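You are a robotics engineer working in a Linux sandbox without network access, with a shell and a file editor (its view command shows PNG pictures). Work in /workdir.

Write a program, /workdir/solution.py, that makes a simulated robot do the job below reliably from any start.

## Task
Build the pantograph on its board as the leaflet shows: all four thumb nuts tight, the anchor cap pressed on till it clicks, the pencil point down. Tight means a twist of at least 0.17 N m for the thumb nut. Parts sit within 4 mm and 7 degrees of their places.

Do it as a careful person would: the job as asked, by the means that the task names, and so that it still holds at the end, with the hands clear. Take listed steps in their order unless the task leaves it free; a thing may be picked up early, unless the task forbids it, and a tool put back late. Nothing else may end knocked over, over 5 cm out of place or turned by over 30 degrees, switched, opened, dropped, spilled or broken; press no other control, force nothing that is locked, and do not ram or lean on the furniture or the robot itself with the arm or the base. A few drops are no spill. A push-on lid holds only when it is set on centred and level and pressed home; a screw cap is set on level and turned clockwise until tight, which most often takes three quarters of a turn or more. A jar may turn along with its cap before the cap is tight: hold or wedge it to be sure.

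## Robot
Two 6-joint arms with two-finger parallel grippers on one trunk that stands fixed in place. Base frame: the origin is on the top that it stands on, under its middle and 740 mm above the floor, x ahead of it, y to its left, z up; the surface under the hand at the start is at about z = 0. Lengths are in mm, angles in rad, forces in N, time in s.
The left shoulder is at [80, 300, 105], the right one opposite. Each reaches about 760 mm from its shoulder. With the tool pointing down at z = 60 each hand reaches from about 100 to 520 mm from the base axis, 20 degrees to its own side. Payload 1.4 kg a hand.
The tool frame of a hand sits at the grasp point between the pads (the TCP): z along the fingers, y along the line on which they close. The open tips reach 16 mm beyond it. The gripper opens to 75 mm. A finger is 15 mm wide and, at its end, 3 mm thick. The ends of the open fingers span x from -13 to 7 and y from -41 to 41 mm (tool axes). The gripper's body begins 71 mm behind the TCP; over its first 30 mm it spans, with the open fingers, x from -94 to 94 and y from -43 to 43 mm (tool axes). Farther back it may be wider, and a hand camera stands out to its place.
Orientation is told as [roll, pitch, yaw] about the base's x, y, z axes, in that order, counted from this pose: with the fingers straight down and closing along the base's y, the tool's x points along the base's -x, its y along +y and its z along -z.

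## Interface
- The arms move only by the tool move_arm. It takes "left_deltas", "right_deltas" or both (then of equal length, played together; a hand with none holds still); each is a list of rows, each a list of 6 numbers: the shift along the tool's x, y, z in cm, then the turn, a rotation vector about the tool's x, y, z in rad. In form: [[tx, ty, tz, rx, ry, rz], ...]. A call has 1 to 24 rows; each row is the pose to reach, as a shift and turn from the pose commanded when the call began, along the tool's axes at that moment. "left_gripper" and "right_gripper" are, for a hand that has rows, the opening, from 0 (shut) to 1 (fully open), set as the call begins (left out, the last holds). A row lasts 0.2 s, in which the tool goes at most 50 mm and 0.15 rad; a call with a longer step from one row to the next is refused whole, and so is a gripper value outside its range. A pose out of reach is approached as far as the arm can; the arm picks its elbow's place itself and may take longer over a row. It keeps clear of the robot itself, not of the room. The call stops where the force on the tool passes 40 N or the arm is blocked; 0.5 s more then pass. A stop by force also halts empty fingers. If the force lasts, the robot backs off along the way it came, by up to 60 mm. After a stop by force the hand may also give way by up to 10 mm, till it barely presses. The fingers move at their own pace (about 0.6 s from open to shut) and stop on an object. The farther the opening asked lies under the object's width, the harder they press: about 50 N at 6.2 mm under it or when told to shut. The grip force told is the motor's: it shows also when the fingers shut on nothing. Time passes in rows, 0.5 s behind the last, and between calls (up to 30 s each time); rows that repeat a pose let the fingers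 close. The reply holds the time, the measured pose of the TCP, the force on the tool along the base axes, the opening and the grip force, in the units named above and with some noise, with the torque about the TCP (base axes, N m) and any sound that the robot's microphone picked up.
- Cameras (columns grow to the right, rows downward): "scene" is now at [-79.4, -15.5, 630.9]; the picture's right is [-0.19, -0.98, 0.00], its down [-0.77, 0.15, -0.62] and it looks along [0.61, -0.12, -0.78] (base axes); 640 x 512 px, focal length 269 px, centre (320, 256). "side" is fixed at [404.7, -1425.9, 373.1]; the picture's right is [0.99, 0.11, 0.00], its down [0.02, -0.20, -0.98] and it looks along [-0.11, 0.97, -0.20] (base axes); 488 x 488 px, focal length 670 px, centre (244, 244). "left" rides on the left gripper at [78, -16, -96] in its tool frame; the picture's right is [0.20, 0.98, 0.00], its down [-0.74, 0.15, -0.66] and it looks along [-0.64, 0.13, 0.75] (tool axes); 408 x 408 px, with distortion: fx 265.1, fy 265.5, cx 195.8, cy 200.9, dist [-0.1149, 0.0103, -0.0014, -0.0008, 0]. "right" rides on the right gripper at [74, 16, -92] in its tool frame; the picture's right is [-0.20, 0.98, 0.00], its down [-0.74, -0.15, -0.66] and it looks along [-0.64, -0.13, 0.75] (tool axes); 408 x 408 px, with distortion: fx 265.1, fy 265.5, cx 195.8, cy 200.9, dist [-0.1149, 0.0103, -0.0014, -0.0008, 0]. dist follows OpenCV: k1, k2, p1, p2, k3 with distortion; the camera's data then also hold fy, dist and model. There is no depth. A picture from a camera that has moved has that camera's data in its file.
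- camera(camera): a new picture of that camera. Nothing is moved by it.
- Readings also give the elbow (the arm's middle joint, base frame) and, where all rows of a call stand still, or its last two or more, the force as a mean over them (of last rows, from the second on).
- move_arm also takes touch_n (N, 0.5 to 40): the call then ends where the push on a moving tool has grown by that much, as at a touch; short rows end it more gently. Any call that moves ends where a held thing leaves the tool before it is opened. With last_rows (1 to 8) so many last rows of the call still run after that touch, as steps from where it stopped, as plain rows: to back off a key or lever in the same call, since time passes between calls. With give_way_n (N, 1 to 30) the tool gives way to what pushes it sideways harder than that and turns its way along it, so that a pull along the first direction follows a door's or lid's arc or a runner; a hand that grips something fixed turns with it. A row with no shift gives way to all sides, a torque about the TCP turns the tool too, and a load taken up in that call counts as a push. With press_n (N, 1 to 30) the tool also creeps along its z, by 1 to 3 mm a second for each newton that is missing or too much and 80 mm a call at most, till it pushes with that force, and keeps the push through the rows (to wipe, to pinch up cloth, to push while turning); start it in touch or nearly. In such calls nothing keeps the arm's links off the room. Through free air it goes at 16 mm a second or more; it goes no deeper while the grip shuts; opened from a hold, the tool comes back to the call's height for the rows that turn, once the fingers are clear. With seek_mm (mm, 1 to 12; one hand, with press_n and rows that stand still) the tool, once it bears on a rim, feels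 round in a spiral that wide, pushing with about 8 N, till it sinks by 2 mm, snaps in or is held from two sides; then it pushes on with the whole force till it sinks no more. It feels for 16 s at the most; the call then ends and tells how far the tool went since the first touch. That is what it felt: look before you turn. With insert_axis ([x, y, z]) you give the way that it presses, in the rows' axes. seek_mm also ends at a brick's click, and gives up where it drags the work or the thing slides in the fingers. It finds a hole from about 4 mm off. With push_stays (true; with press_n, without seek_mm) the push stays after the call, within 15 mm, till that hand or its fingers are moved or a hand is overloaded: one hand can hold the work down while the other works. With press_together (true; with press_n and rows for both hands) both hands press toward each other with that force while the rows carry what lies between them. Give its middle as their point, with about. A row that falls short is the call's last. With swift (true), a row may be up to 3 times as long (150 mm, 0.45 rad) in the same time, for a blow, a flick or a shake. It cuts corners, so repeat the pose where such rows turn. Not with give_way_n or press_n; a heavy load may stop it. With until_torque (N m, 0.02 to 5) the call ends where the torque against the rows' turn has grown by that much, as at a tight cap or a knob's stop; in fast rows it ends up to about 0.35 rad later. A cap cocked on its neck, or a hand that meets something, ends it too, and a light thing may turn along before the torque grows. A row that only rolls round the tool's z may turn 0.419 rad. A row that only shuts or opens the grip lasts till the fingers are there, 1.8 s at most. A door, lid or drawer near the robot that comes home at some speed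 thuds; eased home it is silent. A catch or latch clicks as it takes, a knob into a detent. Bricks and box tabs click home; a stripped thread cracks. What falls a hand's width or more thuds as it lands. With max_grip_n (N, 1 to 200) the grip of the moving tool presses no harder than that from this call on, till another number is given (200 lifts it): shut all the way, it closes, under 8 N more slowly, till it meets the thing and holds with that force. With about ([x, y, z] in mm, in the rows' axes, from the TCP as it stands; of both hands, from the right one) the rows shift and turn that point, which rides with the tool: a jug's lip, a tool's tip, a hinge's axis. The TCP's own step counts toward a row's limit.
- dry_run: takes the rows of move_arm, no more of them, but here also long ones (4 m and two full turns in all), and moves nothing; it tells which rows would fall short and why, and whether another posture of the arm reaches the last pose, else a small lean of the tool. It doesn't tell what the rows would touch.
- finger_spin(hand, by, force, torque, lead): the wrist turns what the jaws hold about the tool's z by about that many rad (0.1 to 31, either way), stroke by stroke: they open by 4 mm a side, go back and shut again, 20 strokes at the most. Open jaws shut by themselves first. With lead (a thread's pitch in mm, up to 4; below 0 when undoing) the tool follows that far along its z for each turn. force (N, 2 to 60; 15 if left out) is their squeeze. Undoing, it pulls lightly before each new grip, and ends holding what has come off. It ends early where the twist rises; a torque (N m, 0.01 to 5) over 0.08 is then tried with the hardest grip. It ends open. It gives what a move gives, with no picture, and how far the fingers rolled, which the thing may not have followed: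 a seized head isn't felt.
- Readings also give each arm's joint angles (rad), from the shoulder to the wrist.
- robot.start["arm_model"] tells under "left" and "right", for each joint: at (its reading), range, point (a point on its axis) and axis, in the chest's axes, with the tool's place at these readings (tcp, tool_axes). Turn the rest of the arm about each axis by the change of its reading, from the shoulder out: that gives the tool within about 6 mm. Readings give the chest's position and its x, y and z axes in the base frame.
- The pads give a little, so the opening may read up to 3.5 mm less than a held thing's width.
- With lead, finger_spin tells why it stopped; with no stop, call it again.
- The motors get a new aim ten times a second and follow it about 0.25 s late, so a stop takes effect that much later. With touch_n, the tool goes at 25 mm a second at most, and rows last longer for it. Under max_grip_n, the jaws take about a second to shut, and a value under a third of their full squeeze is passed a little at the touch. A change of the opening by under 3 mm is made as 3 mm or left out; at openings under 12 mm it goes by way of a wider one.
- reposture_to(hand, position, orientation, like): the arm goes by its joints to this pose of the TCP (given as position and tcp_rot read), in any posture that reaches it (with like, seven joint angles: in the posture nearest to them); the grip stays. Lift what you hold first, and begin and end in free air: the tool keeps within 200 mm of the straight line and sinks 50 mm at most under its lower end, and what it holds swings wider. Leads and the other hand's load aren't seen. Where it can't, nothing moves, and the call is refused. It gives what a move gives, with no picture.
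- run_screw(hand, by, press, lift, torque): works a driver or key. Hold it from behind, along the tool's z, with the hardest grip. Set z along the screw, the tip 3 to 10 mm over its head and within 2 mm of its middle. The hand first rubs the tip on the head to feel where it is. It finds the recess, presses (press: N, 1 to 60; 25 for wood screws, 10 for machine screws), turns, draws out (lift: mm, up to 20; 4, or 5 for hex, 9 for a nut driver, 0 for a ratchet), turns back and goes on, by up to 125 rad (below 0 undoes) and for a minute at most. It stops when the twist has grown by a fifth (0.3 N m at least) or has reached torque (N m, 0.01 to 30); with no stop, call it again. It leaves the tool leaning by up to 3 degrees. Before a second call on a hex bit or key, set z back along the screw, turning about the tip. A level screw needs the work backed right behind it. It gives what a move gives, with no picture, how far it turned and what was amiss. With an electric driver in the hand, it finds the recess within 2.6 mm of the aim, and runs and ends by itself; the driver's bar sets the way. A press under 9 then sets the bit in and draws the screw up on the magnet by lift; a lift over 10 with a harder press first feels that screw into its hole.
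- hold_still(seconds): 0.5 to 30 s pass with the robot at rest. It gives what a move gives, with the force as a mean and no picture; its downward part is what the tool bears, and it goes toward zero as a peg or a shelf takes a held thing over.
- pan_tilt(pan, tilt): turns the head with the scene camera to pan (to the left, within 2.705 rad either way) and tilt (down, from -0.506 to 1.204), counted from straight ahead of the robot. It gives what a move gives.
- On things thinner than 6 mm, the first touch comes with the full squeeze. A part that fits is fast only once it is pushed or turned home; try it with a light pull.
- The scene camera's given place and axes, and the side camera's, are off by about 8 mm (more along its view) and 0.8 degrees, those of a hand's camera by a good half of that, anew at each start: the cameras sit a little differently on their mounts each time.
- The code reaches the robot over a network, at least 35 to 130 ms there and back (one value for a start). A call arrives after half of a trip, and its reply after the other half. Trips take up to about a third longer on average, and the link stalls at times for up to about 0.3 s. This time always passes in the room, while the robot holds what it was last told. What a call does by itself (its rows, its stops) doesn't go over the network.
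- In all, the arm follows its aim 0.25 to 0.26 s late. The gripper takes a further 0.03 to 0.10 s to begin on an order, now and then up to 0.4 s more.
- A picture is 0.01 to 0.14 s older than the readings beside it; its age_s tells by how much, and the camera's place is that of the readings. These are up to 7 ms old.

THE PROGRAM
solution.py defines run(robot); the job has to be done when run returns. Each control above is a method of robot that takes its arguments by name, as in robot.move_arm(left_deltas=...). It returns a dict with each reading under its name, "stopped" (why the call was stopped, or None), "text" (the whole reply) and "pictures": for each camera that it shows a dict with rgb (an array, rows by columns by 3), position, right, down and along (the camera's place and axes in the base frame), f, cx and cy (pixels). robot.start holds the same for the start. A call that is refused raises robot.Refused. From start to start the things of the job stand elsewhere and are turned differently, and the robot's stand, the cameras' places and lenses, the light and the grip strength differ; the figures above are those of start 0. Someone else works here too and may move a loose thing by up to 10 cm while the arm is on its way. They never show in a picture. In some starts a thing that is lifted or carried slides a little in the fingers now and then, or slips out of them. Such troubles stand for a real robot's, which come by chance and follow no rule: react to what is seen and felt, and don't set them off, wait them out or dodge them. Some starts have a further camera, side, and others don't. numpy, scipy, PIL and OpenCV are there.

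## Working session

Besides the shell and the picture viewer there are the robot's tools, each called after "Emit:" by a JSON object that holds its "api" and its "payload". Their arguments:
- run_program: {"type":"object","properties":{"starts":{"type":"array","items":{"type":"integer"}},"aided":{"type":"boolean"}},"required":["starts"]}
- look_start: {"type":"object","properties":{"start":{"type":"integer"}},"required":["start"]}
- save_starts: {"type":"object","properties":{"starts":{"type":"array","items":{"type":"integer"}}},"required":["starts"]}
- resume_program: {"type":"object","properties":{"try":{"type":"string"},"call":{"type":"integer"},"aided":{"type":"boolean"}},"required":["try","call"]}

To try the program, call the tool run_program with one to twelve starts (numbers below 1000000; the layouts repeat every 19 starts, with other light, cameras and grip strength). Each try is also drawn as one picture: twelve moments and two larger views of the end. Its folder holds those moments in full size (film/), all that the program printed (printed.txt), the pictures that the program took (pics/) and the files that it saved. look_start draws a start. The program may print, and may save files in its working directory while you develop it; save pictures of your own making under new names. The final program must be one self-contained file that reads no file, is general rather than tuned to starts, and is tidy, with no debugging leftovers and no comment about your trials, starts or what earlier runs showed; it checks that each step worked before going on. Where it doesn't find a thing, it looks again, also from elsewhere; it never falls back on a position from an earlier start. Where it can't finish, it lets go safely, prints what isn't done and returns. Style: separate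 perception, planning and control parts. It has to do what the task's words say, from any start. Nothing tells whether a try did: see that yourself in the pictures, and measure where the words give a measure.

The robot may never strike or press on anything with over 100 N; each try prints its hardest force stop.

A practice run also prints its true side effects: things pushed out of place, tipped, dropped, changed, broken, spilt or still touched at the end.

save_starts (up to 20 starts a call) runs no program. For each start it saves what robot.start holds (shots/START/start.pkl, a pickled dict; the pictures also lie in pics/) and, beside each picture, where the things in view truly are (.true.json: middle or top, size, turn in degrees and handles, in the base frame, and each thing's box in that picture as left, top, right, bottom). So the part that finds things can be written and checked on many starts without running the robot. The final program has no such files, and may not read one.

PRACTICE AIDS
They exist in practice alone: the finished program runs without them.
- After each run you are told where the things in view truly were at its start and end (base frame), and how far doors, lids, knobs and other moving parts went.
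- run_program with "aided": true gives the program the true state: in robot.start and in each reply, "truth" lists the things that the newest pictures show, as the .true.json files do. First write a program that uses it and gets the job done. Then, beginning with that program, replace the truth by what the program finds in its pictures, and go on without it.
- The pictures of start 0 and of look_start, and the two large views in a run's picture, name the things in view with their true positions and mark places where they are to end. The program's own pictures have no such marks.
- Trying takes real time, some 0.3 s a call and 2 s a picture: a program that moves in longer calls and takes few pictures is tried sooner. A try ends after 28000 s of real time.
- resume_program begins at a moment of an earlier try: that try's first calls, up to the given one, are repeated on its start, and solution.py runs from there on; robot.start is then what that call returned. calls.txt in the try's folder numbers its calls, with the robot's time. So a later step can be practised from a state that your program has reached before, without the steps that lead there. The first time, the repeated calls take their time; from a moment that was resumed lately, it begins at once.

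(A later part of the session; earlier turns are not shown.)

```bash
cd /workdir; cat src/d_tracking.py src/e_bench.py
```

```text
# ======================================================================================================
# Perception: fitting a body's outline to a picture
# ======================================================================================================

class View:
    """A picture, with the body of the camera that took it."""

    def __init__(self, world, camera, picture):
        self.world, self.camera = world, camera
        self.info = {key: value for key, value in picture.items() if key != 'rgb'}  # DEV
        self.image = cv2.GaussianBlur(picture['rgb'].astype(np.float32), (0, 0), 0.5) + 10
        self.tones = np.log(self.image) @ TONE_OF_RGB.T.astype(np.float32)
        self.size = np.array(self.image.shape[1::-1])
        self.focal = np.array([picture['f'], picture.get('fy', picture['f'])])
        self.centre = np.array([picture['cx'], picture['cy']])
        self.distortion = np.array(picture.get('dist', np.zeros(5)), float)
        self.slopes = {}
        self.mask_fingers()

    def mask_fingers(self):
        self.hidden = self.cover([body for body in self.world.bodies if body.name in ('finger', 'palm')], 3)

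    def project(self, points):
        x, y = np.moveaxis(points[..., :2] / np.maximum(points[..., 2:], 1.0), -1, 0)
        k1, k2, p1, p2, _ = self.distortion
        square = np.minimum(x * x + y * y, 3.0)
        scale = 1 + k1 * square + k2 * square ** 2
        return np.stack([x * scale + 2 * p1 * x * y + p2 * (square + 2 * x * x),
                         y * scale + 2 * p2 * x * y + p1 * (square + 2 * y * y)], -1) * self.focal + self.centre

    def rays(self, pixels):
        flat = cv2.undistortPoints(((pixels - self.centre) / self.focal).reshape(-1, 1, 2), np.eye(3), self.distortion)
        return unit(np.c_[flat[:, 0], np.ones(len(flat))])

    def pose_of(self, body):
        return inverse(self.world.pose(self.camera)) @ self.world.pose(body)

    def inside(self, pixels, margin=2):
        return ((pixels >= margin) & (pixels <= self.size - 1 - margin)).all(-1)

    def cover(self, bodies, margin):
        """The pixels that these bodies take up."""
        mask = np.zeros(self.image.shape[:2], np.uint8)
        for body in bodies:
            pose = self.pose_of(body)
            for solid in body.solids:
                points = carry(pose, np.vstack([solid.vertices, solid.edges[:, 0]]))
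                if (points[:, 2] > 10).sum() > 2:
                    pixels = self.project(points[points[:, 2] > 10]).clip(-3000, 3000)
                    cv2.fillConvexPoly(mask, cv2.convexHull((pixels * 8).round().astype(np.int32)), 1, shift=3)
        return cv2.dilate(mask, cv2.getStructuringElement(cv2.MORPH_ELLIPSE, (2 * margin + 1,) * 2)) > 0

    def cast(self, rays, placed):
        """For each ray the distance, the solid and the material that it meets first among (body, pose) pairs."""
        camera = self.world.pose(self.camera)
        depth = camera[2, 3] / np.maximum(-rays @ camera[2, :3], 1e-4)
        hit, material = np.zeros(len(rays), np.int64), np.zeros(len(rays), int)
        for body, pose in placed:
            eye, local = place_of(inverse(pose)), rays @ pose[:3, :3]
            for solid in body.solids:
                offset = solid.middle - eye
                near = np.flatnonzero(offset @ offset - np.maximum(local @ offset, 0) ** 2 < solid.radius ** 2)
                if len(near):
                    rate = local[near] @ solid.planes[:, :3].T
                    reach = -(solid.planes[:, :3] @ eye + solid.planes[:, 3]) / np.where(rate == 0, 1e-12, rate)
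                    enter, leave = np.where(rate < 0, reach, 0).max(1), np.where(rate >= 0, reach, np.inf).min(1)
                    first = (enter < leave) & (enter < depth[near])
                    near = near[first]
                    depth[near], hit[near], material[near] = enter[first], id(solid), solid.material
        return depth, hit, material

    def slope(self, scale):
        """The step in tone across each pixel, along the columns and the rows, at this scale."""
        if scale not in self.slopes:
            soft = cv2.GaussianBlur(self.tones, (0, 0), scale)
            gain = 2.5 * np.hypot(scale, 1.0) / 8
            self.slopes[scale] = np.concatenate([cv2.Sobel(soft, -1, 1, 0), cv2.Sobel(soft, -1, 0, 1)], -1) * gain
        return self.slopes[scale]


class Outline:
    """The points of a body's silhouette that a view should show, each with the change of tone across it."""

    def __init__(self, view, body, pose):
        self.view, self.own = view, body.name == 'finger'
        eye = place_of(inverse(pose))
        solids = [solid for solid in body.solids if solid.weight]
        edges = np.vstack([solid.edges for solid in solids])
        owner = np.repeat(np.arange(len(solids)), [len(solid.edges) for solid in solids])
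        facing = np.einsum('nfk,nk->nf', edges[:, 2:], eye - edges[:, 0]) > 0
        spots = carry(pose, edges[:, 0])
        keep = (facing[:, 0] != facing[:, 1]) & (spots[:, 2] > 25) & view.inside(view.project(spots), -25)
        edges, owner = edges[keep], owner[keep]
        self.points, self.tangents, self.outward = edges[:, 0], edges[:, 1], edges[:, 2] + edges[:, 3]
        self.weights, self.contrast = np.zeros(0), np.zeros((0, 3))
        if not len(edges):
            return
        pixels, normals = self.trace(pose)
        placed = [(other, pose @ inverse(view.pose_of(body)) @ view.pose_of(other) if other is body or other.rides_on(body)
                   else view.pose_of(other)) for other in view.world.bodies if other.known and other.solids]
        probes = pixels + np.array([-0.6, 0.6, 3.0, -2.2])[:, None, None] * normals
        depth, hit, material = (part.reshape(4, -1) for part in view.cast(view.rays(probes), placed))
        distance = np.linalg.norm(self.points - eye, axis=1)
        flat = np.array([solid.flat for solid in solids])[owner]
        step = TONE_TABLE[material[0]] - TONE_TABLE[material[1]]
        if self.own:
            step[:] = TONES['gripper']
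        strength = (step ** 2) @ TONE_TRUST
        keep = ((hit[0] == np.array([id(solid) for solid in solids])[owner]) & (material[0] != material[1])
                & (depth[1] > distance * 0.985) & (material[2] == material[1]) & (material[3] == material[0])
                & (strength > 0.02))
        resting = ~flat & (depth[1] < distance + 1.5)
        weights = np.array([solid.weight for solid in solids])[owner] * np.where(resting, 0.3, 1.0)
        contrast = (step * TONE_TRUST) / np.maximum(strength, 0.02)[:, None]
        self.points, self.tangents, self.outward = self.points[keep], self.tangents[keep], self.outward[keep]
        self.weights, self.contrast = weights[keep], contrast[keep]
        self.dev = [solids[k] for k in owner[keep]], resting[keep]  # DEV

    def trace(self, pose):
        """Where the points fall in the picture, and the outward normals there."""
        project = self.view.project
        pixels = project(carry(pose, self.points))
        normals = unit(project(carry(pose, self.points + 0.1 * self.tangents)) - pixels)[:, ::-1] * [1, -1]
        out = project(carry(pose, self.points + 0.1 * self.outward)) - pixels
        return pixels, normals * np.where((normals * out).sum(1) < 0, -1, 1)[:, None]

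    def motion(self, pose):
        """How a twist of the body moves the points in the picture (n x 2 x 6)."""
        project = self.view.project
        pixels = project(carry(pose, self.points))
        along = np.stack([project(carry(pose, self.points + 0.1 * axis)) - pixels for axis in (X, Y, Z)], -1) / 0.1
        return np.concatenate([along, np.cross(self.points[:, None], along)], -1)

    def visible(self, pixels):
        column, row = np.moveaxis(pixels.round().astype(int).clip(0, self.view.size - 1), -1, 0)
        return self.view.inside(pixels) & (self.own | ~self.view.hidden[row, column]), row, column

    def search(self, pose, covariance, random):
        """The pose within the covariance at which the outline meets the picture's edges best, by sampling."""
        subset = random.permutation(len(self.points))[:90]
        values, vectors = np.linalg.eigh(covariance)
        root = vectors * np.sqrt(np.maximum(values, 0))
        pixels, normals = (part[subset] for part in self.trace(pose))
        motion = self.motion(pose)[subset] @ root
        wanted = -(normals[:, :, None] * self.contrast[subset, None]).reshape(-1, 6).astype(np.float32)
        reach = np.sqrt(np.mean(np.sum(motion ** 2, (1, 2))))
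        if reach < 1.5:
            return pose
        rates, axes = np.linalg.eigh(np.einsum('nij,nik->jk', motion, motion) / len(subset))
        draws = np.vstack([np.zeros(6), random.normal(size=(int(np.clip(reach * 120, 300, 3000)), 6))])
        for scale in [scale for scale in (4, 2) if reach > 2.5 * scale] + [1, 1]:
            seen, row, column = self.visible(pixels + np.einsum('nij,kj->kni', motion, draws))
            response = np.einsum('kni,ni->kn', self.view.slope(scale)[row, column], wanted).clip(-0.3, 0.8)
            score = np.where(seen, response, 0.15) @ self.weights[subset] / self.weights[subset].sum()
            best = draws[np.argsort(0.008 * (draws ** 2).sum(1) - score)[:15]]
            jitter = axes * np.minimum(0.5, 0.8 * scale / np.sqrt(np.maximum(rates, 1e-9)))
            draws = np.vstack([best, np.repeat(best, 50, 0) + random.normal(size=(750, 6)) @ jitter.T])
        return pose @ pose_of(root @ best[0])

    def measure(self, pose, reach):
        """For each point whether it is in view, whether an edge lies within reach, and how far outward."""
        pixels, normals = self.trace(pose)
        steps = np.arange(-reach - 2, reach + 2.01, 0.5)
        lines = pixels[:, None] + steps[:, None] * normals[:, None]
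        seen = self.visible(pixels[:, None] + np.array([-2, 0, 2])[:, None] * normals[:, None])[0].all(1)
        profile = np.mean([cv2.remap(self.view.image, (lines + side * normals[:, None, ::-1] * [1, -1]).astype(np.float32),
                                     None, cv2.INTER_LINEAR, borderMode=cv2.BORDER_REPLICATE) for side in (-0.8, 0, 0.8)], 0)
        channels = self.contrast @ TONE_OF_RGB
        inner, outer, steps = profile[:, :-6], profile[:, 6:], steps[3:-3]
        response = np.einsum('nsk,nk->ns', np.log(inner / outer), channels)
        peak = np.argmax(np.minimum(response, 1.5) * (1 - 0.35 * (steps / reach) ** 2) + 0.05 * response, 1)
        index = np.arange(len(peak))
        level = (inner + outer)[index, peak]
        linear = np.einsum('nsk,nk->ns', (profile[:, 1:-5] - profile[:, 5:-1]) / level[:, None], channels)
        close = np.abs(np.arange(len(steps)) - peak[:, None]) <= 2
        top = np.argmax(np.where(close, linear, -np.inf), 1).clip(1, len(steps) - 2)
        before, at, after = (linear[index, top + k] for k in (-1, 0, 1))
        offset = steps[top] + 0.25 * np.clip((before - after) / np.minimum(before - 2 * at + after, -1e-6), -2, 2)
        return seen, seen & (response[index, peak] > 0.22) & (at >= np.maximum(before, after)), offset, normals

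    def fit(self, pose, prior, covariance, reaches):
        """Draws the outline onto the edges; gives the Fit."""
        stiffness = np.zeros((7, 7))
        stiffness[:6, :6] = np.linalg.inv(covariance + spread(*[1e-2] * 3, *[1e-4] * 3))
        stiffness[6, 6] = 1 / 0.25 ** 2
        for reach in reaches:
            seen, found, offset, normals = self.measure(pose, reach)
            rows = np.c_[np.einsum('ni,nij->nj', normals, self.motion(pose)), np.ones(len(offset))]
            weights = self.weights * found / max(1.0, (self.weights * found).sum() / 40)
            pull, step = np.r_[twist_of(inverse(pose) @ prior), 0], np.zeros(7)
            for scale in (reach / 2, reach / 3, reach / 4, reach / 4):
                trust = weights / (1 + ((offset - rows @ step) / scale) ** 2) / (0.15 * reach + 0.1) ** 2
                normal, slope = rows.T @ (rows * trust[:, None]), rows.T @ (trust * offset)
                step = np.linalg.solve(normal + stiffness, slope + stiffness @ pull)
            pose = pose @ pose_of(step[:6])
        good = found & (np.abs(offset - rows @ step) < 0.9)
        share = normal[:6, 6] / (normal[6, 6] + stiffness[6, 6])
        information = normal[:6, :6] - np.outer(share, normal[6, :6])
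        rest = slope[:6] - share * slope[6] - information @ step[:6]
        free = np.linalg.solve(information + spread(*[0.5] * 3, *[20] * 3), rest)
        return Fit(pose, pose @ pose_of(free), information, self.weights @ good, self.weights @ seen)


class Fit:
    """pose heeds the prior, seen only the picture. support and expected are weighted counts of outline points."""

    def __init__(self, pose, seen=None, information=None, support=0.0, expected=0.0):
        self.pose, self.seen, self.information, self.support, self.expected = pose, seen, information, support, expected
        self.quality = support / (expected + 1)
        self.good = support > 8 and self.quality > 0.55


RANDOM = np.random.default_rng(0)


def track(view, body, pose, covariance):
    """Fits the body to the picture from a pose in the camera's frame and that pose's covariance."""
    outline = Outline(view, body, pose)
    if len(outline.points) < 6:
        return Fit(pose)
    fit = outline.fit(outline.search(pose, covariance, RANDOM), pose, covariance, (4, 3))
    outline = Outline(view, body, fit.pose)
    return outline.fit(fit.pose, pose, covariance, (3, 2, 2)) if len(outline.points) >= 6 else Fit(pose)


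# ======================================================================================================
# Perception: keeping track of the things on the table
# ======================================================================================================

class Kind:
    """What parts of one sort have in common. turns is how many equal ways they can stand (0: round);
    holds are the points that they can be gripped at, with how far the tips may reach past each."""

    def __init__(self, solids, turns, width, holds):
        self.solids, self.turns, self.width, self.holds = solids, turns, width, holds


def bar_holds(*places):
    return [((x, 0, BAR_THICKNESS / 2), depth) for depth in (6.0, 2.5) for x in places]


KINDS = {
    'pivot': Kind(pivot_solids('black'), 6, 6, [((0, 0, HEAD_HEIGHT + 10), 8.0)]),
    'tracer pivot': Kind(pivot_solids('red'), 6, 6, [((0, 0, HEAD_HEIGHT + 10), 8.0)]),
    'plain long bar': Kind(bar_solids((-95, 0, 95)), 2, BAR_WIDTH, bar_holds(0, -18, 18, -55, 55, -72, 72)),
    'socket bar': Kind(bar_solids((-95, 0), 95), 1, BAR_WIDTH, bar_holds(55, -55, 70, -70)),
    'short bar': Kind(bar_solids((-47.5, 47.5)), 2, BAR_WIDTH, bar_holds(0, -15, 15)),
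    'thumb nut': Kind(nut_solids(), 0, 2 * NUT_RADIUS, [((0, 0, 9.5), 6.5)]),
    'anchor cap': Kind(cap_solids(), 0, 2 * CAP_RADIUS, [((0, 0, 10), 6.5)]),
    'thick pencil': Kind(pencil_solids(), 0, 2 * PENCIL_RADIUS, [((0, 0, 70), 10.0)]),
}


def sliding(pose, distance, angle, lift=0.02, tilt=1e-4):
    """The covariance, in a body's own axes, of its moving about on a level top."""
    axes = np.kron(np.eye(2), pose[:3, :3].T)
    return axes @ spread(distance, distance, lift, tilt, tilt, angle) @ axes.T


class Bench:
    """The robot's two hands and all that it knows of the table."""

    def __init__(self, robot):
        self.robot, self.world = robot, World()
        self.hands = [Hand(robot, self.world, name) for name in HANDS]
        self.board = self.world.add('pantograph board', board_solids())
        self.rack = self.world.add('bar board', rack_solids())
        self.tray = self.world.add('pivot board', tray_solids())
        self.boards = [self.board, self.rack, self.tray]
        self.parts = []

    def add_part(self, name, parent, pose, covariance):
        self.parts.append(self.world.add(name, KINDS[name].solids, parent, pose, covariance))
        return self.parts[-1]

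    def pose(self, body):
        return self.world.pose(body)

    def site(self, name, height):
        return self.pose(self.board) @ shift(*SITES[name], height)

    def unsettle(self, body, distance, angle):
        self.world.doubt(body, sliding(self.pose(body), distance, angle))

    def gripped(self, hand, part, grip):
        """The part is now between the jaws, which have centred it and laid their faces against it."""
        kind, world = KINDS[part.name], self.world
        world.hand_over(part, hand.model)
        hand.held = part
        say('in hand', twist_of(part.pose @ grip) * [1, 1, 1, 1e3, 1e3, 1e3])  # DEV
        axes = adjoint(grip @ shift(0, 0, 8))
        world.doubt(part, axes @ spread(0.4, 2, 0.3, 0.04, 0.01, 0.04) @ axes.T)
        flat = kind.width == BAR_WIDTH
        trust = np.diag([0, 1 / 0.2 ** 2, 0, 1 / 0.006 ** 2, 0, flat / 0.006 ** 2])
        back = np.linalg.inv(axes)
        world.fuse(hand.model, part, inverse(grip), back.T @ trust @ back, np.zeros((6, 6)))

    def view_from(self, hand):
        picture = self.robot.camera(camera=hand.name)['pictures'][hand.name]
        return View(self.world, hand.camera, picture)

    def fit(self, view, body, extra=0.0):
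        """Fits a body to the view; extra is more doubt about its pose."""
        pose, matrix = self.world.between(view.camera, body)
        covariance = matrix @ self.world.covariance @ matrix.T + extra
        fit = track(view, body, pose, covariance)
        log_fit(view, body, pose, covariance, fit)  # DEV
        return fit

    def measure(self, view, body, extra=None):
        """Takes a good fit into the estimate. Where the body is not where it should be, tries with extra doubt."""
        fit = self.fit(view, body)
        if extra is not None and fit.expected > 12 and fit.quality < 0.7:
            second = self.fit(view, body, extra)
            if second.good and second.quality > max(fit.quality + 0.2, 0.75) and second.support > fit.support:
                self.world.doubt(body, extra)
                fit = second
        if fit.good:
            floor = spread(*[0.05] * 3, *[2e-4] * 3) if body in self.boards else spread(*[0.2] * 3, *[0.005] * 3)
            self.world.fuse(view.camera, body, fit.seen, fit.information, floor)
        return fit

    def look(self, hand, *parts):
        """Takes a picture with the hand's camera and measures the boards and these parts; gives the fits."""
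        view = self.view_from(hand)
        if hand.held is None and hand.width > 12 and hand.finger_looks < 6:
            hand.finger_looks += 1
            for finger in hand.fingers:
                self.measure(view, finger)
            view.mask_fingers()
        fits, distance = {}, lambda body: np.linalg.norm(place_of(view.pose_of(body)))
        for board in sorted(self.boards, key=distance):
            if distance(board) < 420:
                fits[board] = self.measure(view, board, sliding(self.pose(board), 6, 0.04))
        for part in self.parts:
            if part.parent is self.board and part not in parts and distance(part) < 240:
                fits[part] = self.measure(view, part)
        for part in parts:
            fits[part] = self.measure(view, part)
        log_look(self, hand, view, fits)  # DEV
        return fits
```

```bash
cd /workdir; cat src/f_control.py src/g_planning.py src/h_skills.py
```

```text
# ======================================================================================================
# Control: soft joints with friction
# ======================================================================================================

ROW_TIME, MOST_ROWS, ROW_SHIFT, ROW_TURN = 0.2, 24, 48.0, 0.145
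OPEN_WIDTH = 75.0
TIP = 16.0
FAST, STEADY, SLOW = 190.0, 60.0, 25.0
JOINT_LAG = np.array([0.06, 0.05, 0.05, 0.14, 0.14, 0.14])
STIFFNESS = np.array([110.0, 110.0, 90.0, 10.0, 10.0, 10.0])
PULSE_GAIN = np.array([0.2, 0.6, 0.47, 0.35, 0.37, 0.36])


class Setback(Exception):
    """A step went otherwise than planned."""


def friction_band(joints):
    """How far the command has to lead each joint, upward and downward, to make it move."""
    out = 2.64 * np.sin(joints[1]) - 0.8
    middle, half = np.array([0, 0, -3, 0, 0, 0]), np.array([5, 18 + 4.5 * out, 18, 17, 15, 14])
    return (middle + half) * MRAD, (middle - half) * MRAD


def pulse_for(joints, change):
    """How far one row has to swing out to leave each joint moved by a few mrad."""
    out = 2.64 * np.sin(joints[1]) - 0.8
    up, down = np.array([10, 28.5 + 8.6 * out, 23, 12, 20, 17]), -np.array([10, 37 + 10 * out, 27, 24, 27, 24])
    return np.where(np.abs(change) < 0.3 * MRAD, 0, np.where(change > 0, up, down) * MRAD + change / PULSE_GAIN)


class Hand:
    """One arm. Poses given to it are true ones; aim is what the motors were last told."""

    def __init__(self, robot, world, name):
        self.robot, self.world, self.name = robot, world, name
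        start = robot.start
        self.model = world.add_arm(name, joints_for(name, read_pose(start, name)))
        mount = inverse(read_pose(start, name)) @ camera_pose(start['pictures'][name])
        self.camera = world.add('camera', [], self.model, mount, spread(3.7, 3.7, 4, 0.005, 0.005, 0.005))
        self.fingers = [world.add('finger', finger_solids(side), self.model, np.eye(4)) for side in (1, -1)]
        self.palm = world.add('palm', palm_solids(), self.model, np.eye(4))
        self.aim, self.held, self.parked, self.finger_looks = None, None, False, 0
        self.stiction = np.zeros((2, 6))
        self.note(start)

    @property
    def joints(self):
        return self.model.joints

    @property
    def tool(self):
        return self.model.tool()

    def note(self, reply):
        self.reply, self.width = reply, reply[self.name + '_gripper_width']
        self.squeeze = reply[self.name + '_grasp_force']
        self.world.arm_moved(self.name, joints_for(self.name, read_pose(reply, self.name)))
        for finger, side in zip(self.fingers, (1, -1)):
            finger.pose = shift(0, side * self.width / 2, 0)

    def synchronise(self):
        """Tells the motors the pose that they read, so that the command is known again."""
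        self.aim = self.joints.clip(JOINT_LOW + 0.01, JOINT_HIGH - 0.01)
        pose = forward(self.name, self.aim)[0]
        angles = Rotation.from_matrix((pose @ DOWN)[:3, :3]).as_euler('xyz')
        self.note(self.robot.reposture_to(hand=self.name, position=place_of(pose).tolist(), orientation=angles.tolist()))

    def send(self, aims, width=None, **options):
        """Plays joint commands, one a row; a step too long for a row takes several."""
        if self.aim is None:
            self.synchronise()
        rows, last = [], self.aim
        for aim in np.clip(aims, JOINT_LOW + 0.004, JOINT_HIGH - 0.004):
            step = twist_of(inverse(forward(self.name, last)[0]) @ forward(self.name, aim)[0])
            count = int(max(np.linalg.norm(step[:3]) / ROW_SHIFT, np.linalg.norm(step[3:]) / ROW_TURN)) + 1
            rows += list(np.linspace(last, aim, count + (count > 1) + 1)[1:])
            last = aim
        if width is not None:
            options[self.name + '_gripper'] = float(np.clip(width / OPEN_WIDTH, 0, 1))
        for chunk in np.array_split(rows, -(-len(rows) // MOST_ROWS)):
            back = inverse(forward(self.name, self.aim)[0])
            deltas = [(twist_of(back @ forward(self.name, aim)[0]) * [0.1, 0.1, 0.1, 1, 1, 1]).tolist() for aim in chunk]
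            before = self.joints.copy(), self.aim  # DEV
            self.note(self.robot.move_arm(**{self.name + '_deltas': deltas}, **options))
            self.aim = chunk[-1]
            log_move(self, before, chunk)  # DEV
            if self.reply['stopped'] or 'as far as the arm can' in self.reply['text']:
                self.aim = None
                raise Setback(f'the {self.name} arm was stopped ({self.reply["stopped"] or "out of reach"})')

    def leading(self, path):
        """The commands under which the joints follow a path in spite of their friction and lag."""
        path = np.array(path)
        steps = np.diff(np.vstack([self.joints, path]), axis=0)
        way = np.clip(np.cumsum(steps, 0) - np.cumsum(np.vstack([np.zeros((3, 6)), steps]), 0)[:-3], -1, 1)
        way = np.where(np.abs(path - self.joints).max(0) < 1.5 * MRAD, 0, np.clip(way / MRAD, -1, 1))
        up, down = np.array([friction_band(joints) for joints in path]).transpose(1, 0, 2)
        aims = path + np.where(way > 0, up, -down) * way
        aims[:-1] += JOINT_LAG / ROW_TIME * steps[1:]
        return list(aims)

    def follow(self, path, width=None):
        """Runs through joint readings, one a row, and rests at the last with no strain on the joints."""
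        aims = self.leading(path)
        self.send(aims + [aims[-1], path[-1]], width)

    def pace(self, waypoints, speed, start=None):
        """Joint readings row by row along straight lines in joint space, easing in and out."""
        points = np.array([self.joints if start is None else start] + list(waypoints))
        poses = [forward(self.name, joints)[0] for joints in points]
        costs = [max(np.linalg.norm(twist[:3]), 330 * np.linalg.norm(twist[3:]), 300 * np.abs(b - a).max(), 1e-6)
                 for twist, a, b in zip([twist_of(inverse(p) @ q) for p, q in zip(poses, poses[1:])], points, points[1:])]
        marks = np.r_[0, np.cumsum(costs)]
        count = int(marks[-1] / (speed * ROW_TIME)) + 1
        steps = np.r_[0.5, np.ones(count - 1), 0.5, 0.2] if speed > SLOW else np.ones(count)
        at = np.cumsum(steps) / steps.sum() * marks[-1]
        return np.array([np.interp(at, marks, column) for column in points.T]).T

    def line(self, goal, start=None):
        """Joint readings along the tool's straight way to a pose; it leans outward where it must."""
        start = self.tool if start is None else start
        twist = twist_of(inverse(start) @ goal)
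        count = int(max(np.linalg.norm(twist[:3]) / 12, np.linalg.norm(twist[3:]) / 0.1)) + 1
        way = [self.nearest(start @ pose_of(twist * k / count)) for k in range(1, count + 1)]
        if any(joints is None for joints in way):
            raise Setback(f'the {self.name} hand cannot reach')
        return way

    def nearest(self, tool, margin=0.02, most=50):
        """Joint readings for the tool's place, with the least outward lean that brings it within reach."""
        place = place_of(tool)
        axis = unit(np.cross(place - arm_base(self.name), Z))
        for lean in np.arange(0, most) * DEG:
            joints = self.model.joints_to_read(shift(*place) @ turn(axis * lean) @ shift(*-place) @ tool)
            if joint_margin(joints) >= margin:
                return joints
        return None

    def glide(self, goal, speed=SLOW, width=None):
        self.follow(self.pace(self.line(goal), speed), width)

    def error_at(self, goal, point, joints=None):
        """The twist from the tool to the goal at a point that rides with it, and how the joints change it."""
        joints = self.joints if joints is None else joints
        tool = self.model.tool(joints)
        here = carry(tool, point)
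        error = np.r_[carry(goal, point) - here, twist_of(goal @ inverse(tool))[3:]]
        return error, adjoint(shift(*-here)) @ forward(self.name, self.model.true_joints(joints))[1]

    def jog(self, change):
        """Moves the joints a little; small changes are made by a pulse whose size is learnt as it goes."""
        here = self.joints
        if np.abs(change).max() > 16 * MRAD:
            return self.follow([here + change / 2, here + change])
        way, pulse = (change < 0).astype(int), pulse_for(here, change)
        self.send([here, here + pulse + np.sign(pulse) * self.stiction[way, range(6)], here])
        short = np.sign(pulse) * (change - (self.joints - here)) / PULSE_GAIN
        self.stiction[way, range(6)] = (self.stiction[way, range(6)] + 0.5 * short.clip(-0.008, 0.008)).clip(-0.01, 0.025)

    def correct(self, error, rates, tolerance):
        """One jog toward less error, with the wrist alone where that is enough; False if none is needed."""
        if np.all(np.abs(error) < tolerance):
            return False
        room = np.array([np.minimum(JOINT_LOW + 0.025 - self.joints, 0), np.maximum(JOINT_HIGH - 0.025 - self.joints, 0)])
        for chosen in ([3], [4], [5], [3, 4], [3, 4, 5], [1, 3, 4, 5], [0, 3, 4, 5], [0, 1, 3, 4, 5], [0, 1, 2, 3, 4, 5]):
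            change = np.zeros(6)
            change[chosen] = lsq_linear(rates[:, chosen] / tolerance[:, None], error / tolerance, room[:, chosen], 'bvls').x
            if np.all(np.abs(error - rates @ change) < 0.7 * tolerance):
                break
        self.jog(change)
        return True

    def trim(self, goal, point, tolerance, tries=6):
        for _ in range(tries):
            if not self.correct(*self.error_at(goal, point), tolerance):
                return

    def sunk(self, depth, point):
        """The joint readings after the shoulder alone has lowered a point of the tool by this much."""
        joints, goal = self.joints.copy(), carry(self.tool, point)[2] - depth
        for _ in range(3):
            x, y, z = carry(self.model.tool(joints), point) - arm_base(self.name)
            joints[1] += (z + arm_base(self.name)[2] - goal) / (np.hypot(x, y) - LINKS[0][0])
        return joints

    def sink(self, depth, point, push=0.0, speed=12.0):
        """Lowers a point of the tool by the shoulder alone, while friction holds the other joints. If it is held up
        at the end of its way, it bears down with about push newtons."""
        count = int(abs(depth) / (speed * ROW_TIME)) + 1
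        lever = np.linalg.norm((carry(self.tool, point) - arm_base(self.name))[:2]) / 1000
        goal = self.sunk(depth, point) + np.eye(6)[1] * push * lever / STIFFNESS[1]
        aims = self.leading(np.linspace(self.joints, goal, count + 1)[1:])
        self.send(aims + aims[-1:])

    def relax(self, width=None, rows=1, **options):
        self.send([self.joints] * rows, width, **options)

    def set_width(self, width, **options):
        self.send([self.joints if self.aim is None else self.aim] * 2, width, **options)


def camera_pose(picture):
    left, _, right = np.linalg.svd(np.array([picture['right'], picture['down'], picture['along']], float).T)
    pose = shift(*picture['position'])
    pose[:3, :3] = left @ right
    return pose


# ======================================================================================================
# Planning: keeping clear
# ======================================================================================================

HOUSING = housing_solids()
WORK_MARGIN = 0.04
NEAREST_RADIUS = 150.0


def gap_between(first, first_pose, second, second_pose, enough):
    """A lower bound of the distance between two solids, or enough if they lie farther apart."""
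    relative = inverse(first_pose) @ second_pose
    middle = carry(relative, second.middle)
    if (first.planes[:, :3] @ middle + first.planes[:, 3]).max() > second.radius + enough:
        return enough
    gaps = [(carry(pose, np.vstack([b.vertices, b.edges[:, 0]])) @ a.planes[:, :3].T + a.planes[:, 3]).max(1).min()
            for a, b, pose in ((first, second, relative), (second, first, inverse(relative)))]
    return min(*gaps, enough)


class Obstacles:
    """All that stands on the table, but for some bodies."""

    def __init__(self, world, spared=()):
        arms = list(world.arms.values())
        self.solids = [(solid, pose) for body in world.bodies
                       if body.known and body not in spared and not any(body.rides_on(arm) for arm in arms)
                       for pose in [world.pose(body)] for solid in body.solids if not solid.flat]
        self.middles = np.array([carry(pose, solid.middle) for solid, pose in self.solids]).reshape(-1, 3)
        self.radii = np.array([solid.radius for solid, _ in self.solids])
        self.tops = np.array([carry(pose, solid.vertices)[:, 2].max() for solid, pose in self.solids])

    def gap(self, moving, enough, floor=True):
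        """The least distance of these (solid, pose) pairs from the obstacles and the table, up to enough."""
        for solid, pose in moving:
            low = carry(pose, solid.vertices)[:, 2].min()
            enough = min(enough, low) if floor else enough
            near = np.linalg.norm(self.middles - carry(pose, solid.middle), axis=1) < self.radii + solid.radius + enough
            for index in np.flatnonzero(near & (self.tops > low - enough)):
                enough = gap_between(*self.solids[index], solid, pose, enough)
        return enough


def gripper_at(hand, tool, width):
    """The gripper's solids with their poses; the tips reach a little farther than they look."""
    return [(solid, tool @ shift(0, side * width / 2, TIP - FINGER[0, 0, 2] if solid is finger.solids[0] else 0))
            for finger, side in zip(hand.fingers, (1, -1)) for solid in finger.solids] + [(solid, tool) for solid in HOUSING]


def load_at(hand, tool):
    return [(solid, tool @ hand.held.pose) for solid in hand.held.solids if not solid.flat] if hand.held else []


def route(hand, goal, width):
    """Joint readings for a way to the goal: straight up, across at the lowest clear height, straight down."""
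    obstacles, start = Obstacles(hand.world), hand.tool
    best = -np.inf, None
    for height in np.arange(min(start[2, 3], goal[2, 3]), 230, 15):
        over_start, over_goal = (shift(0, 0, max(height - pose[2, 3], 0)) @ pose for pose in (start, goal))
        try:
            up, down = hand.line(over_start), hand.line(over_goal, goal)[::-1] + [hand.nearest(goal)]
        except Setback:
            continue
        count = int(np.abs(up[-1] - down[0]).max() / 0.06) + 2
        tools = [hand.model.tool(joints) for joints in np.linspace(up[-1], down[0], count)]
        gaps = [obstacles.gap(gripper_at(hand, tool, width) + load_at(hand, tool), 20) for tool in tools]
        wanted = np.minimum(18, 8 + 0.15 * np.linalg.norm(place_of(goal) - place_of(start)) + 20 * np.abs(up[-1] - down[0]).max())
        if min(gaps) >= wanted:
            return up, down
        best = max(best, (min(gaps), (up, down)), key=lambda pair: pair[0])
    if best[0] < 5:
        raise Setback(f'no clear way for the {hand.name} hand')
    return best[1]


def travel(hand, goal, width=None):
    """Takes the hand to a pose in free air."""
    up, down = route(hand, goal, max(hand.width, width or 0))
    legs = [hand.pace(up, STEADY * 1.5)] if np.abs(up[-1] - hand.joints).max() > 0.02 else []
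    legs.append(hand.pace(down[:1], FAST, up[-1] if legs else None))
    if np.abs(down[-1] - down[0]).max() > 0.02:
        legs.append(hand.pace(down, STEADY * 1.5, down[0]))
    hand.follow(np.vstack(legs), width)
    hand.parked = False


def park(hand):
    """Raises the hand and swings it out to its own side."""
    if not hand.parked:
        travel(hand, forward(hand.name, np.array([1.45 * SIDE[hand.name], -0.2, 0.1, -0.3, 0, 0]))[0])
        hand.parked = True


# ======================================================================================================
# Planning: which hand takes a part, and how
# ======================================================================================================

STEEPEST = 46 * DEG
PLAY_TO_GRIP = 14.0


class Grip:
    """A way to hold a part: the tool's pose in the part's axes."""

    def __init__(self, hold, azimuth, lean, cost):
        self.at, depth = hold
        depth = (depth - 7 * abs(np.sin(lean))) / np.cos(lean) if abs(lean) < STEEPEST else 4.0
        self.lean, self.cost = lean, cost
        self.pose = shift(*self.at) @ turn(Z * azimuth) @ turn(Y * lean) @ DOWN @ shift(0, 0, depth - TIP)


def grips_of(kind):
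    if kind.width == BAR_WIDTH:
        azimuths = (0, 180) if kind.turns == 1 else (0,)
    else:
        azimuths = (0, 15, 30, 45) if kind.turns else (0,)
    grips = [Grip(hold, azimuth * DEG, lean * DEG, 0.3 * rank + abs(lean) / 10)
             for rank, hold in enumerate(kind.holds) for azimuth in azimuths for lean in (0, 10, -10, 20, -20, 30, -30)]
    return sorted(grips, key=lambda grip: grip.cost)


def equals_of(kind):
    """The turns about its own axis that leave a part as it was."""
    count = kind.turns or 24
    return [turn(Z * 2 * np.pi * k / count) for k in range(count)]


def strain(hand, tool, headroom):
    """How awkward it is for the arm to work at a pose and up to headroom over it; infinite if it cannot."""
    if -tool[2, 2] < np.cos(STEEPEST) or np.linalg.norm((place_of(tool) - arm_base(hand.name))[:2]) < NEAREST_RADIUS:
        return np.inf
    if joint_margin(joints_for(hand.name, shift(0, 0, headroom) @ tool)) < -0.03:
        return np.inf
    low, high = (hand.model.joints_to_read(shift(0, 0, up) @ tool) for up in (0, headroom))
    margin = min(joint_margin(low), joint_margin(high))
    if margin < WORK_MARGIN:
        return np.inf
    return 0.1 / min(margin, 0.3) + 0.15 * low[5] ** 2 + max(low[1] - 0.8, 0) * 4


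def best_stance(hand, obstacles, kind, pose, grip, headroom):
    """Among the part's equal poses, the one that suits the grip best: its cost, and that pose."""
    stances = [(strain(hand, pose @ equal @ grip.pose, headroom), pose @ equal) for equal in equals_of(kind)]
    best = np.inf, None
    for cost, stance in sorted(stances, key=lambda pair: pair[0]):
        if cost < best[0]:
            gripper = gripper_at(hand, stance @ grip.pose, kind.width + PLAY_TO_GRIP)
            gap = obstacles.gap(gripper, 8, floor=False)
            low = min(carry(placed, solid.vertices)[:, 2].min() for solid, placed in gripper)
            cost += (8 - gap) * 0.15 if gap > 1.0 and low > 1.0 else np.inf
            best = min(best, (cost, stance), key=lambda pair: pair[0])
    return best


class Transfer:
    """A hand takes a part, seen in the pose source, with a grip and sets it down in the pose target."""

    def __init__(self, cost=np.inf, hand=None, grip=None, source=None, target=None):
        self.cost, self.hand, self.grip, self.source, self.target = cost, hand, grip, source, target


def best_transfer(bench, part, source, target, headroom):
    kind, obstacles, best = KINDS[part.name], Obstacles(bench.world, [part]), Transfer()
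    for grip in grips_of(kind):
        for hand in bench.hands:
            if grip.cost < best.cost:
                taking, taken = best_stance(hand, obstacles, kind, source, grip, 12)
                if grip.cost + taking < best.cost:
                    setting, left = best_stance(hand, obstacles, kind, target, grip, headroom)
                    if grip.cost + taking + setting < best.cost:
                        best = Transfer(grip.cost + taking + setting, hand, grip, taken, left)
    return best


# ======================================================================================================
# Control: taking parts and setting them down
# ======================================================================================================

LOOSE = np.array([1.0, 1.0, 1.2, 0.02, 0.02, 0.03])
ROUGH = np.array([2.5, 2.5, 3.0, 0.04, 0.04, 0.06])


def make_way(bench, hand):
    for other in bench.hands:
        if other is not hand:
            park(other)


def take(bench, part, transfer):
    hand, kind, world = transfer.hand, KINDS[part.name], bench.world
    grip = transfer.grip.pose
    world.restate(part, inverse(bench.pose(part)) @ transfer.source)
    make_way(bench, hand)
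    travel(hand, bench.pose(part) @ grip @ shift(0, 0, -55), kind.width + PLAY_TO_GRIP)
    bench.look(hand, part)
    for back in (22, 0):
        hand.glide(bench.pose(part) @ grip @ shift(0, 0, -back), STEADY if back else SLOW)
        say('glide error', hand.error_at(bench.pose(part) @ grip @ shift(0, 0, -back), Z * 10)[0] * [1, 1, 1, 1e3, 1e3, 1e3])  # DEV
        bench.look(hand, part)
        hand.trim(bench.pose(part) @ grip @ shift(0, 0, -back), Z * 10, ROUGH if back else LOOSE)
    bench.look(hand, part)
    before = hand.joints.copy()  # DEV
    hand.set_width(0)
    hand.set_width(0)
    say('gripped', hand.width, hand.squeeze, (hand.joints - before) * 1e3)  # DEV
    bench.gripped(hand, part, grip)
    hand.glide(shift(0, 0, 20) @ hand.tool, SLOW)
    bench.look(hand, part)
    say('in hand', twist_of(part.pose @ grip) * [1, 1, 1, 1e3, 1e3, 1e3])  # DEV


def facing(part, pose, target):
    """The target, turned about its axis to the one of the part's equal poses that is nearest to this pose."""
    relative = inverse(target) @ pose
    yaw = np.arctan2(relative[1, 0] - relative[0, 1], relative[0, 0] + relative[1, 1])
    turns = KINDS[part.name].turns
    return target @ turn(Z * (yaw - wrap(yaw, 2 * np.pi / turns) if turns else yaw))


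def offset_from(bench, part, support, target):
    """The twist from a pose on the support to the part."""
    pose = bench.pose(part)
    return twist_of(inverse(facing(part, pose, bench.pose(support) @ target)) @ pose)


def tool_for(bench, part, support, target, height):
    """The tool's pose with which the held part is at a height over a pose on the support."""
    return shift(0, 0, height) @ facing(part, bench.pose(part), bench.pose(support) @ target) @ inverse(part.pose)


def line_up(bench, hand, support, target, entry, tolerance, watch=()):
    """Jogs the held part till a sink of a few millimetres will take it to the height entry over the target."""
    part = hand.held
    for attempt in range(12):
        bench.look(hand, *watch)
        for _ in range(3):
            goal, point = tool_for(bench, part, support, target, entry), place_of(part.pose)
            gap = offset_from(bench, part, support, target)[2] - entry
            error, rates = hand.error_at(goal, point, hand.sunk(gap, point))
            error[2] = 4.0 - gap
            say('line up', error * [1, 1, 1, 1e3, 1e3, 1e3])  # DEV
            fresh = _ == 0
            if not hand.correct(error, rates, tolerance * (1 + 0.05 * attempt)):
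                if fresh:
                    return gap
                break
            if np.all(np.abs(error) < 3 * tolerance):
                break
    raise Setback(f'the {part.name} could not be lined up')


def let_go(bench, hand, support, back=30):
    part = hand.held
    hand.relax(KINDS[part.name].width + PLAY_TO_GRIP, rows=2)
    bench.world.hand_over(part, support)
    hand.held = None
    hand.glide(hand.tool @ shift(0, 0, -back), STEADY)
```

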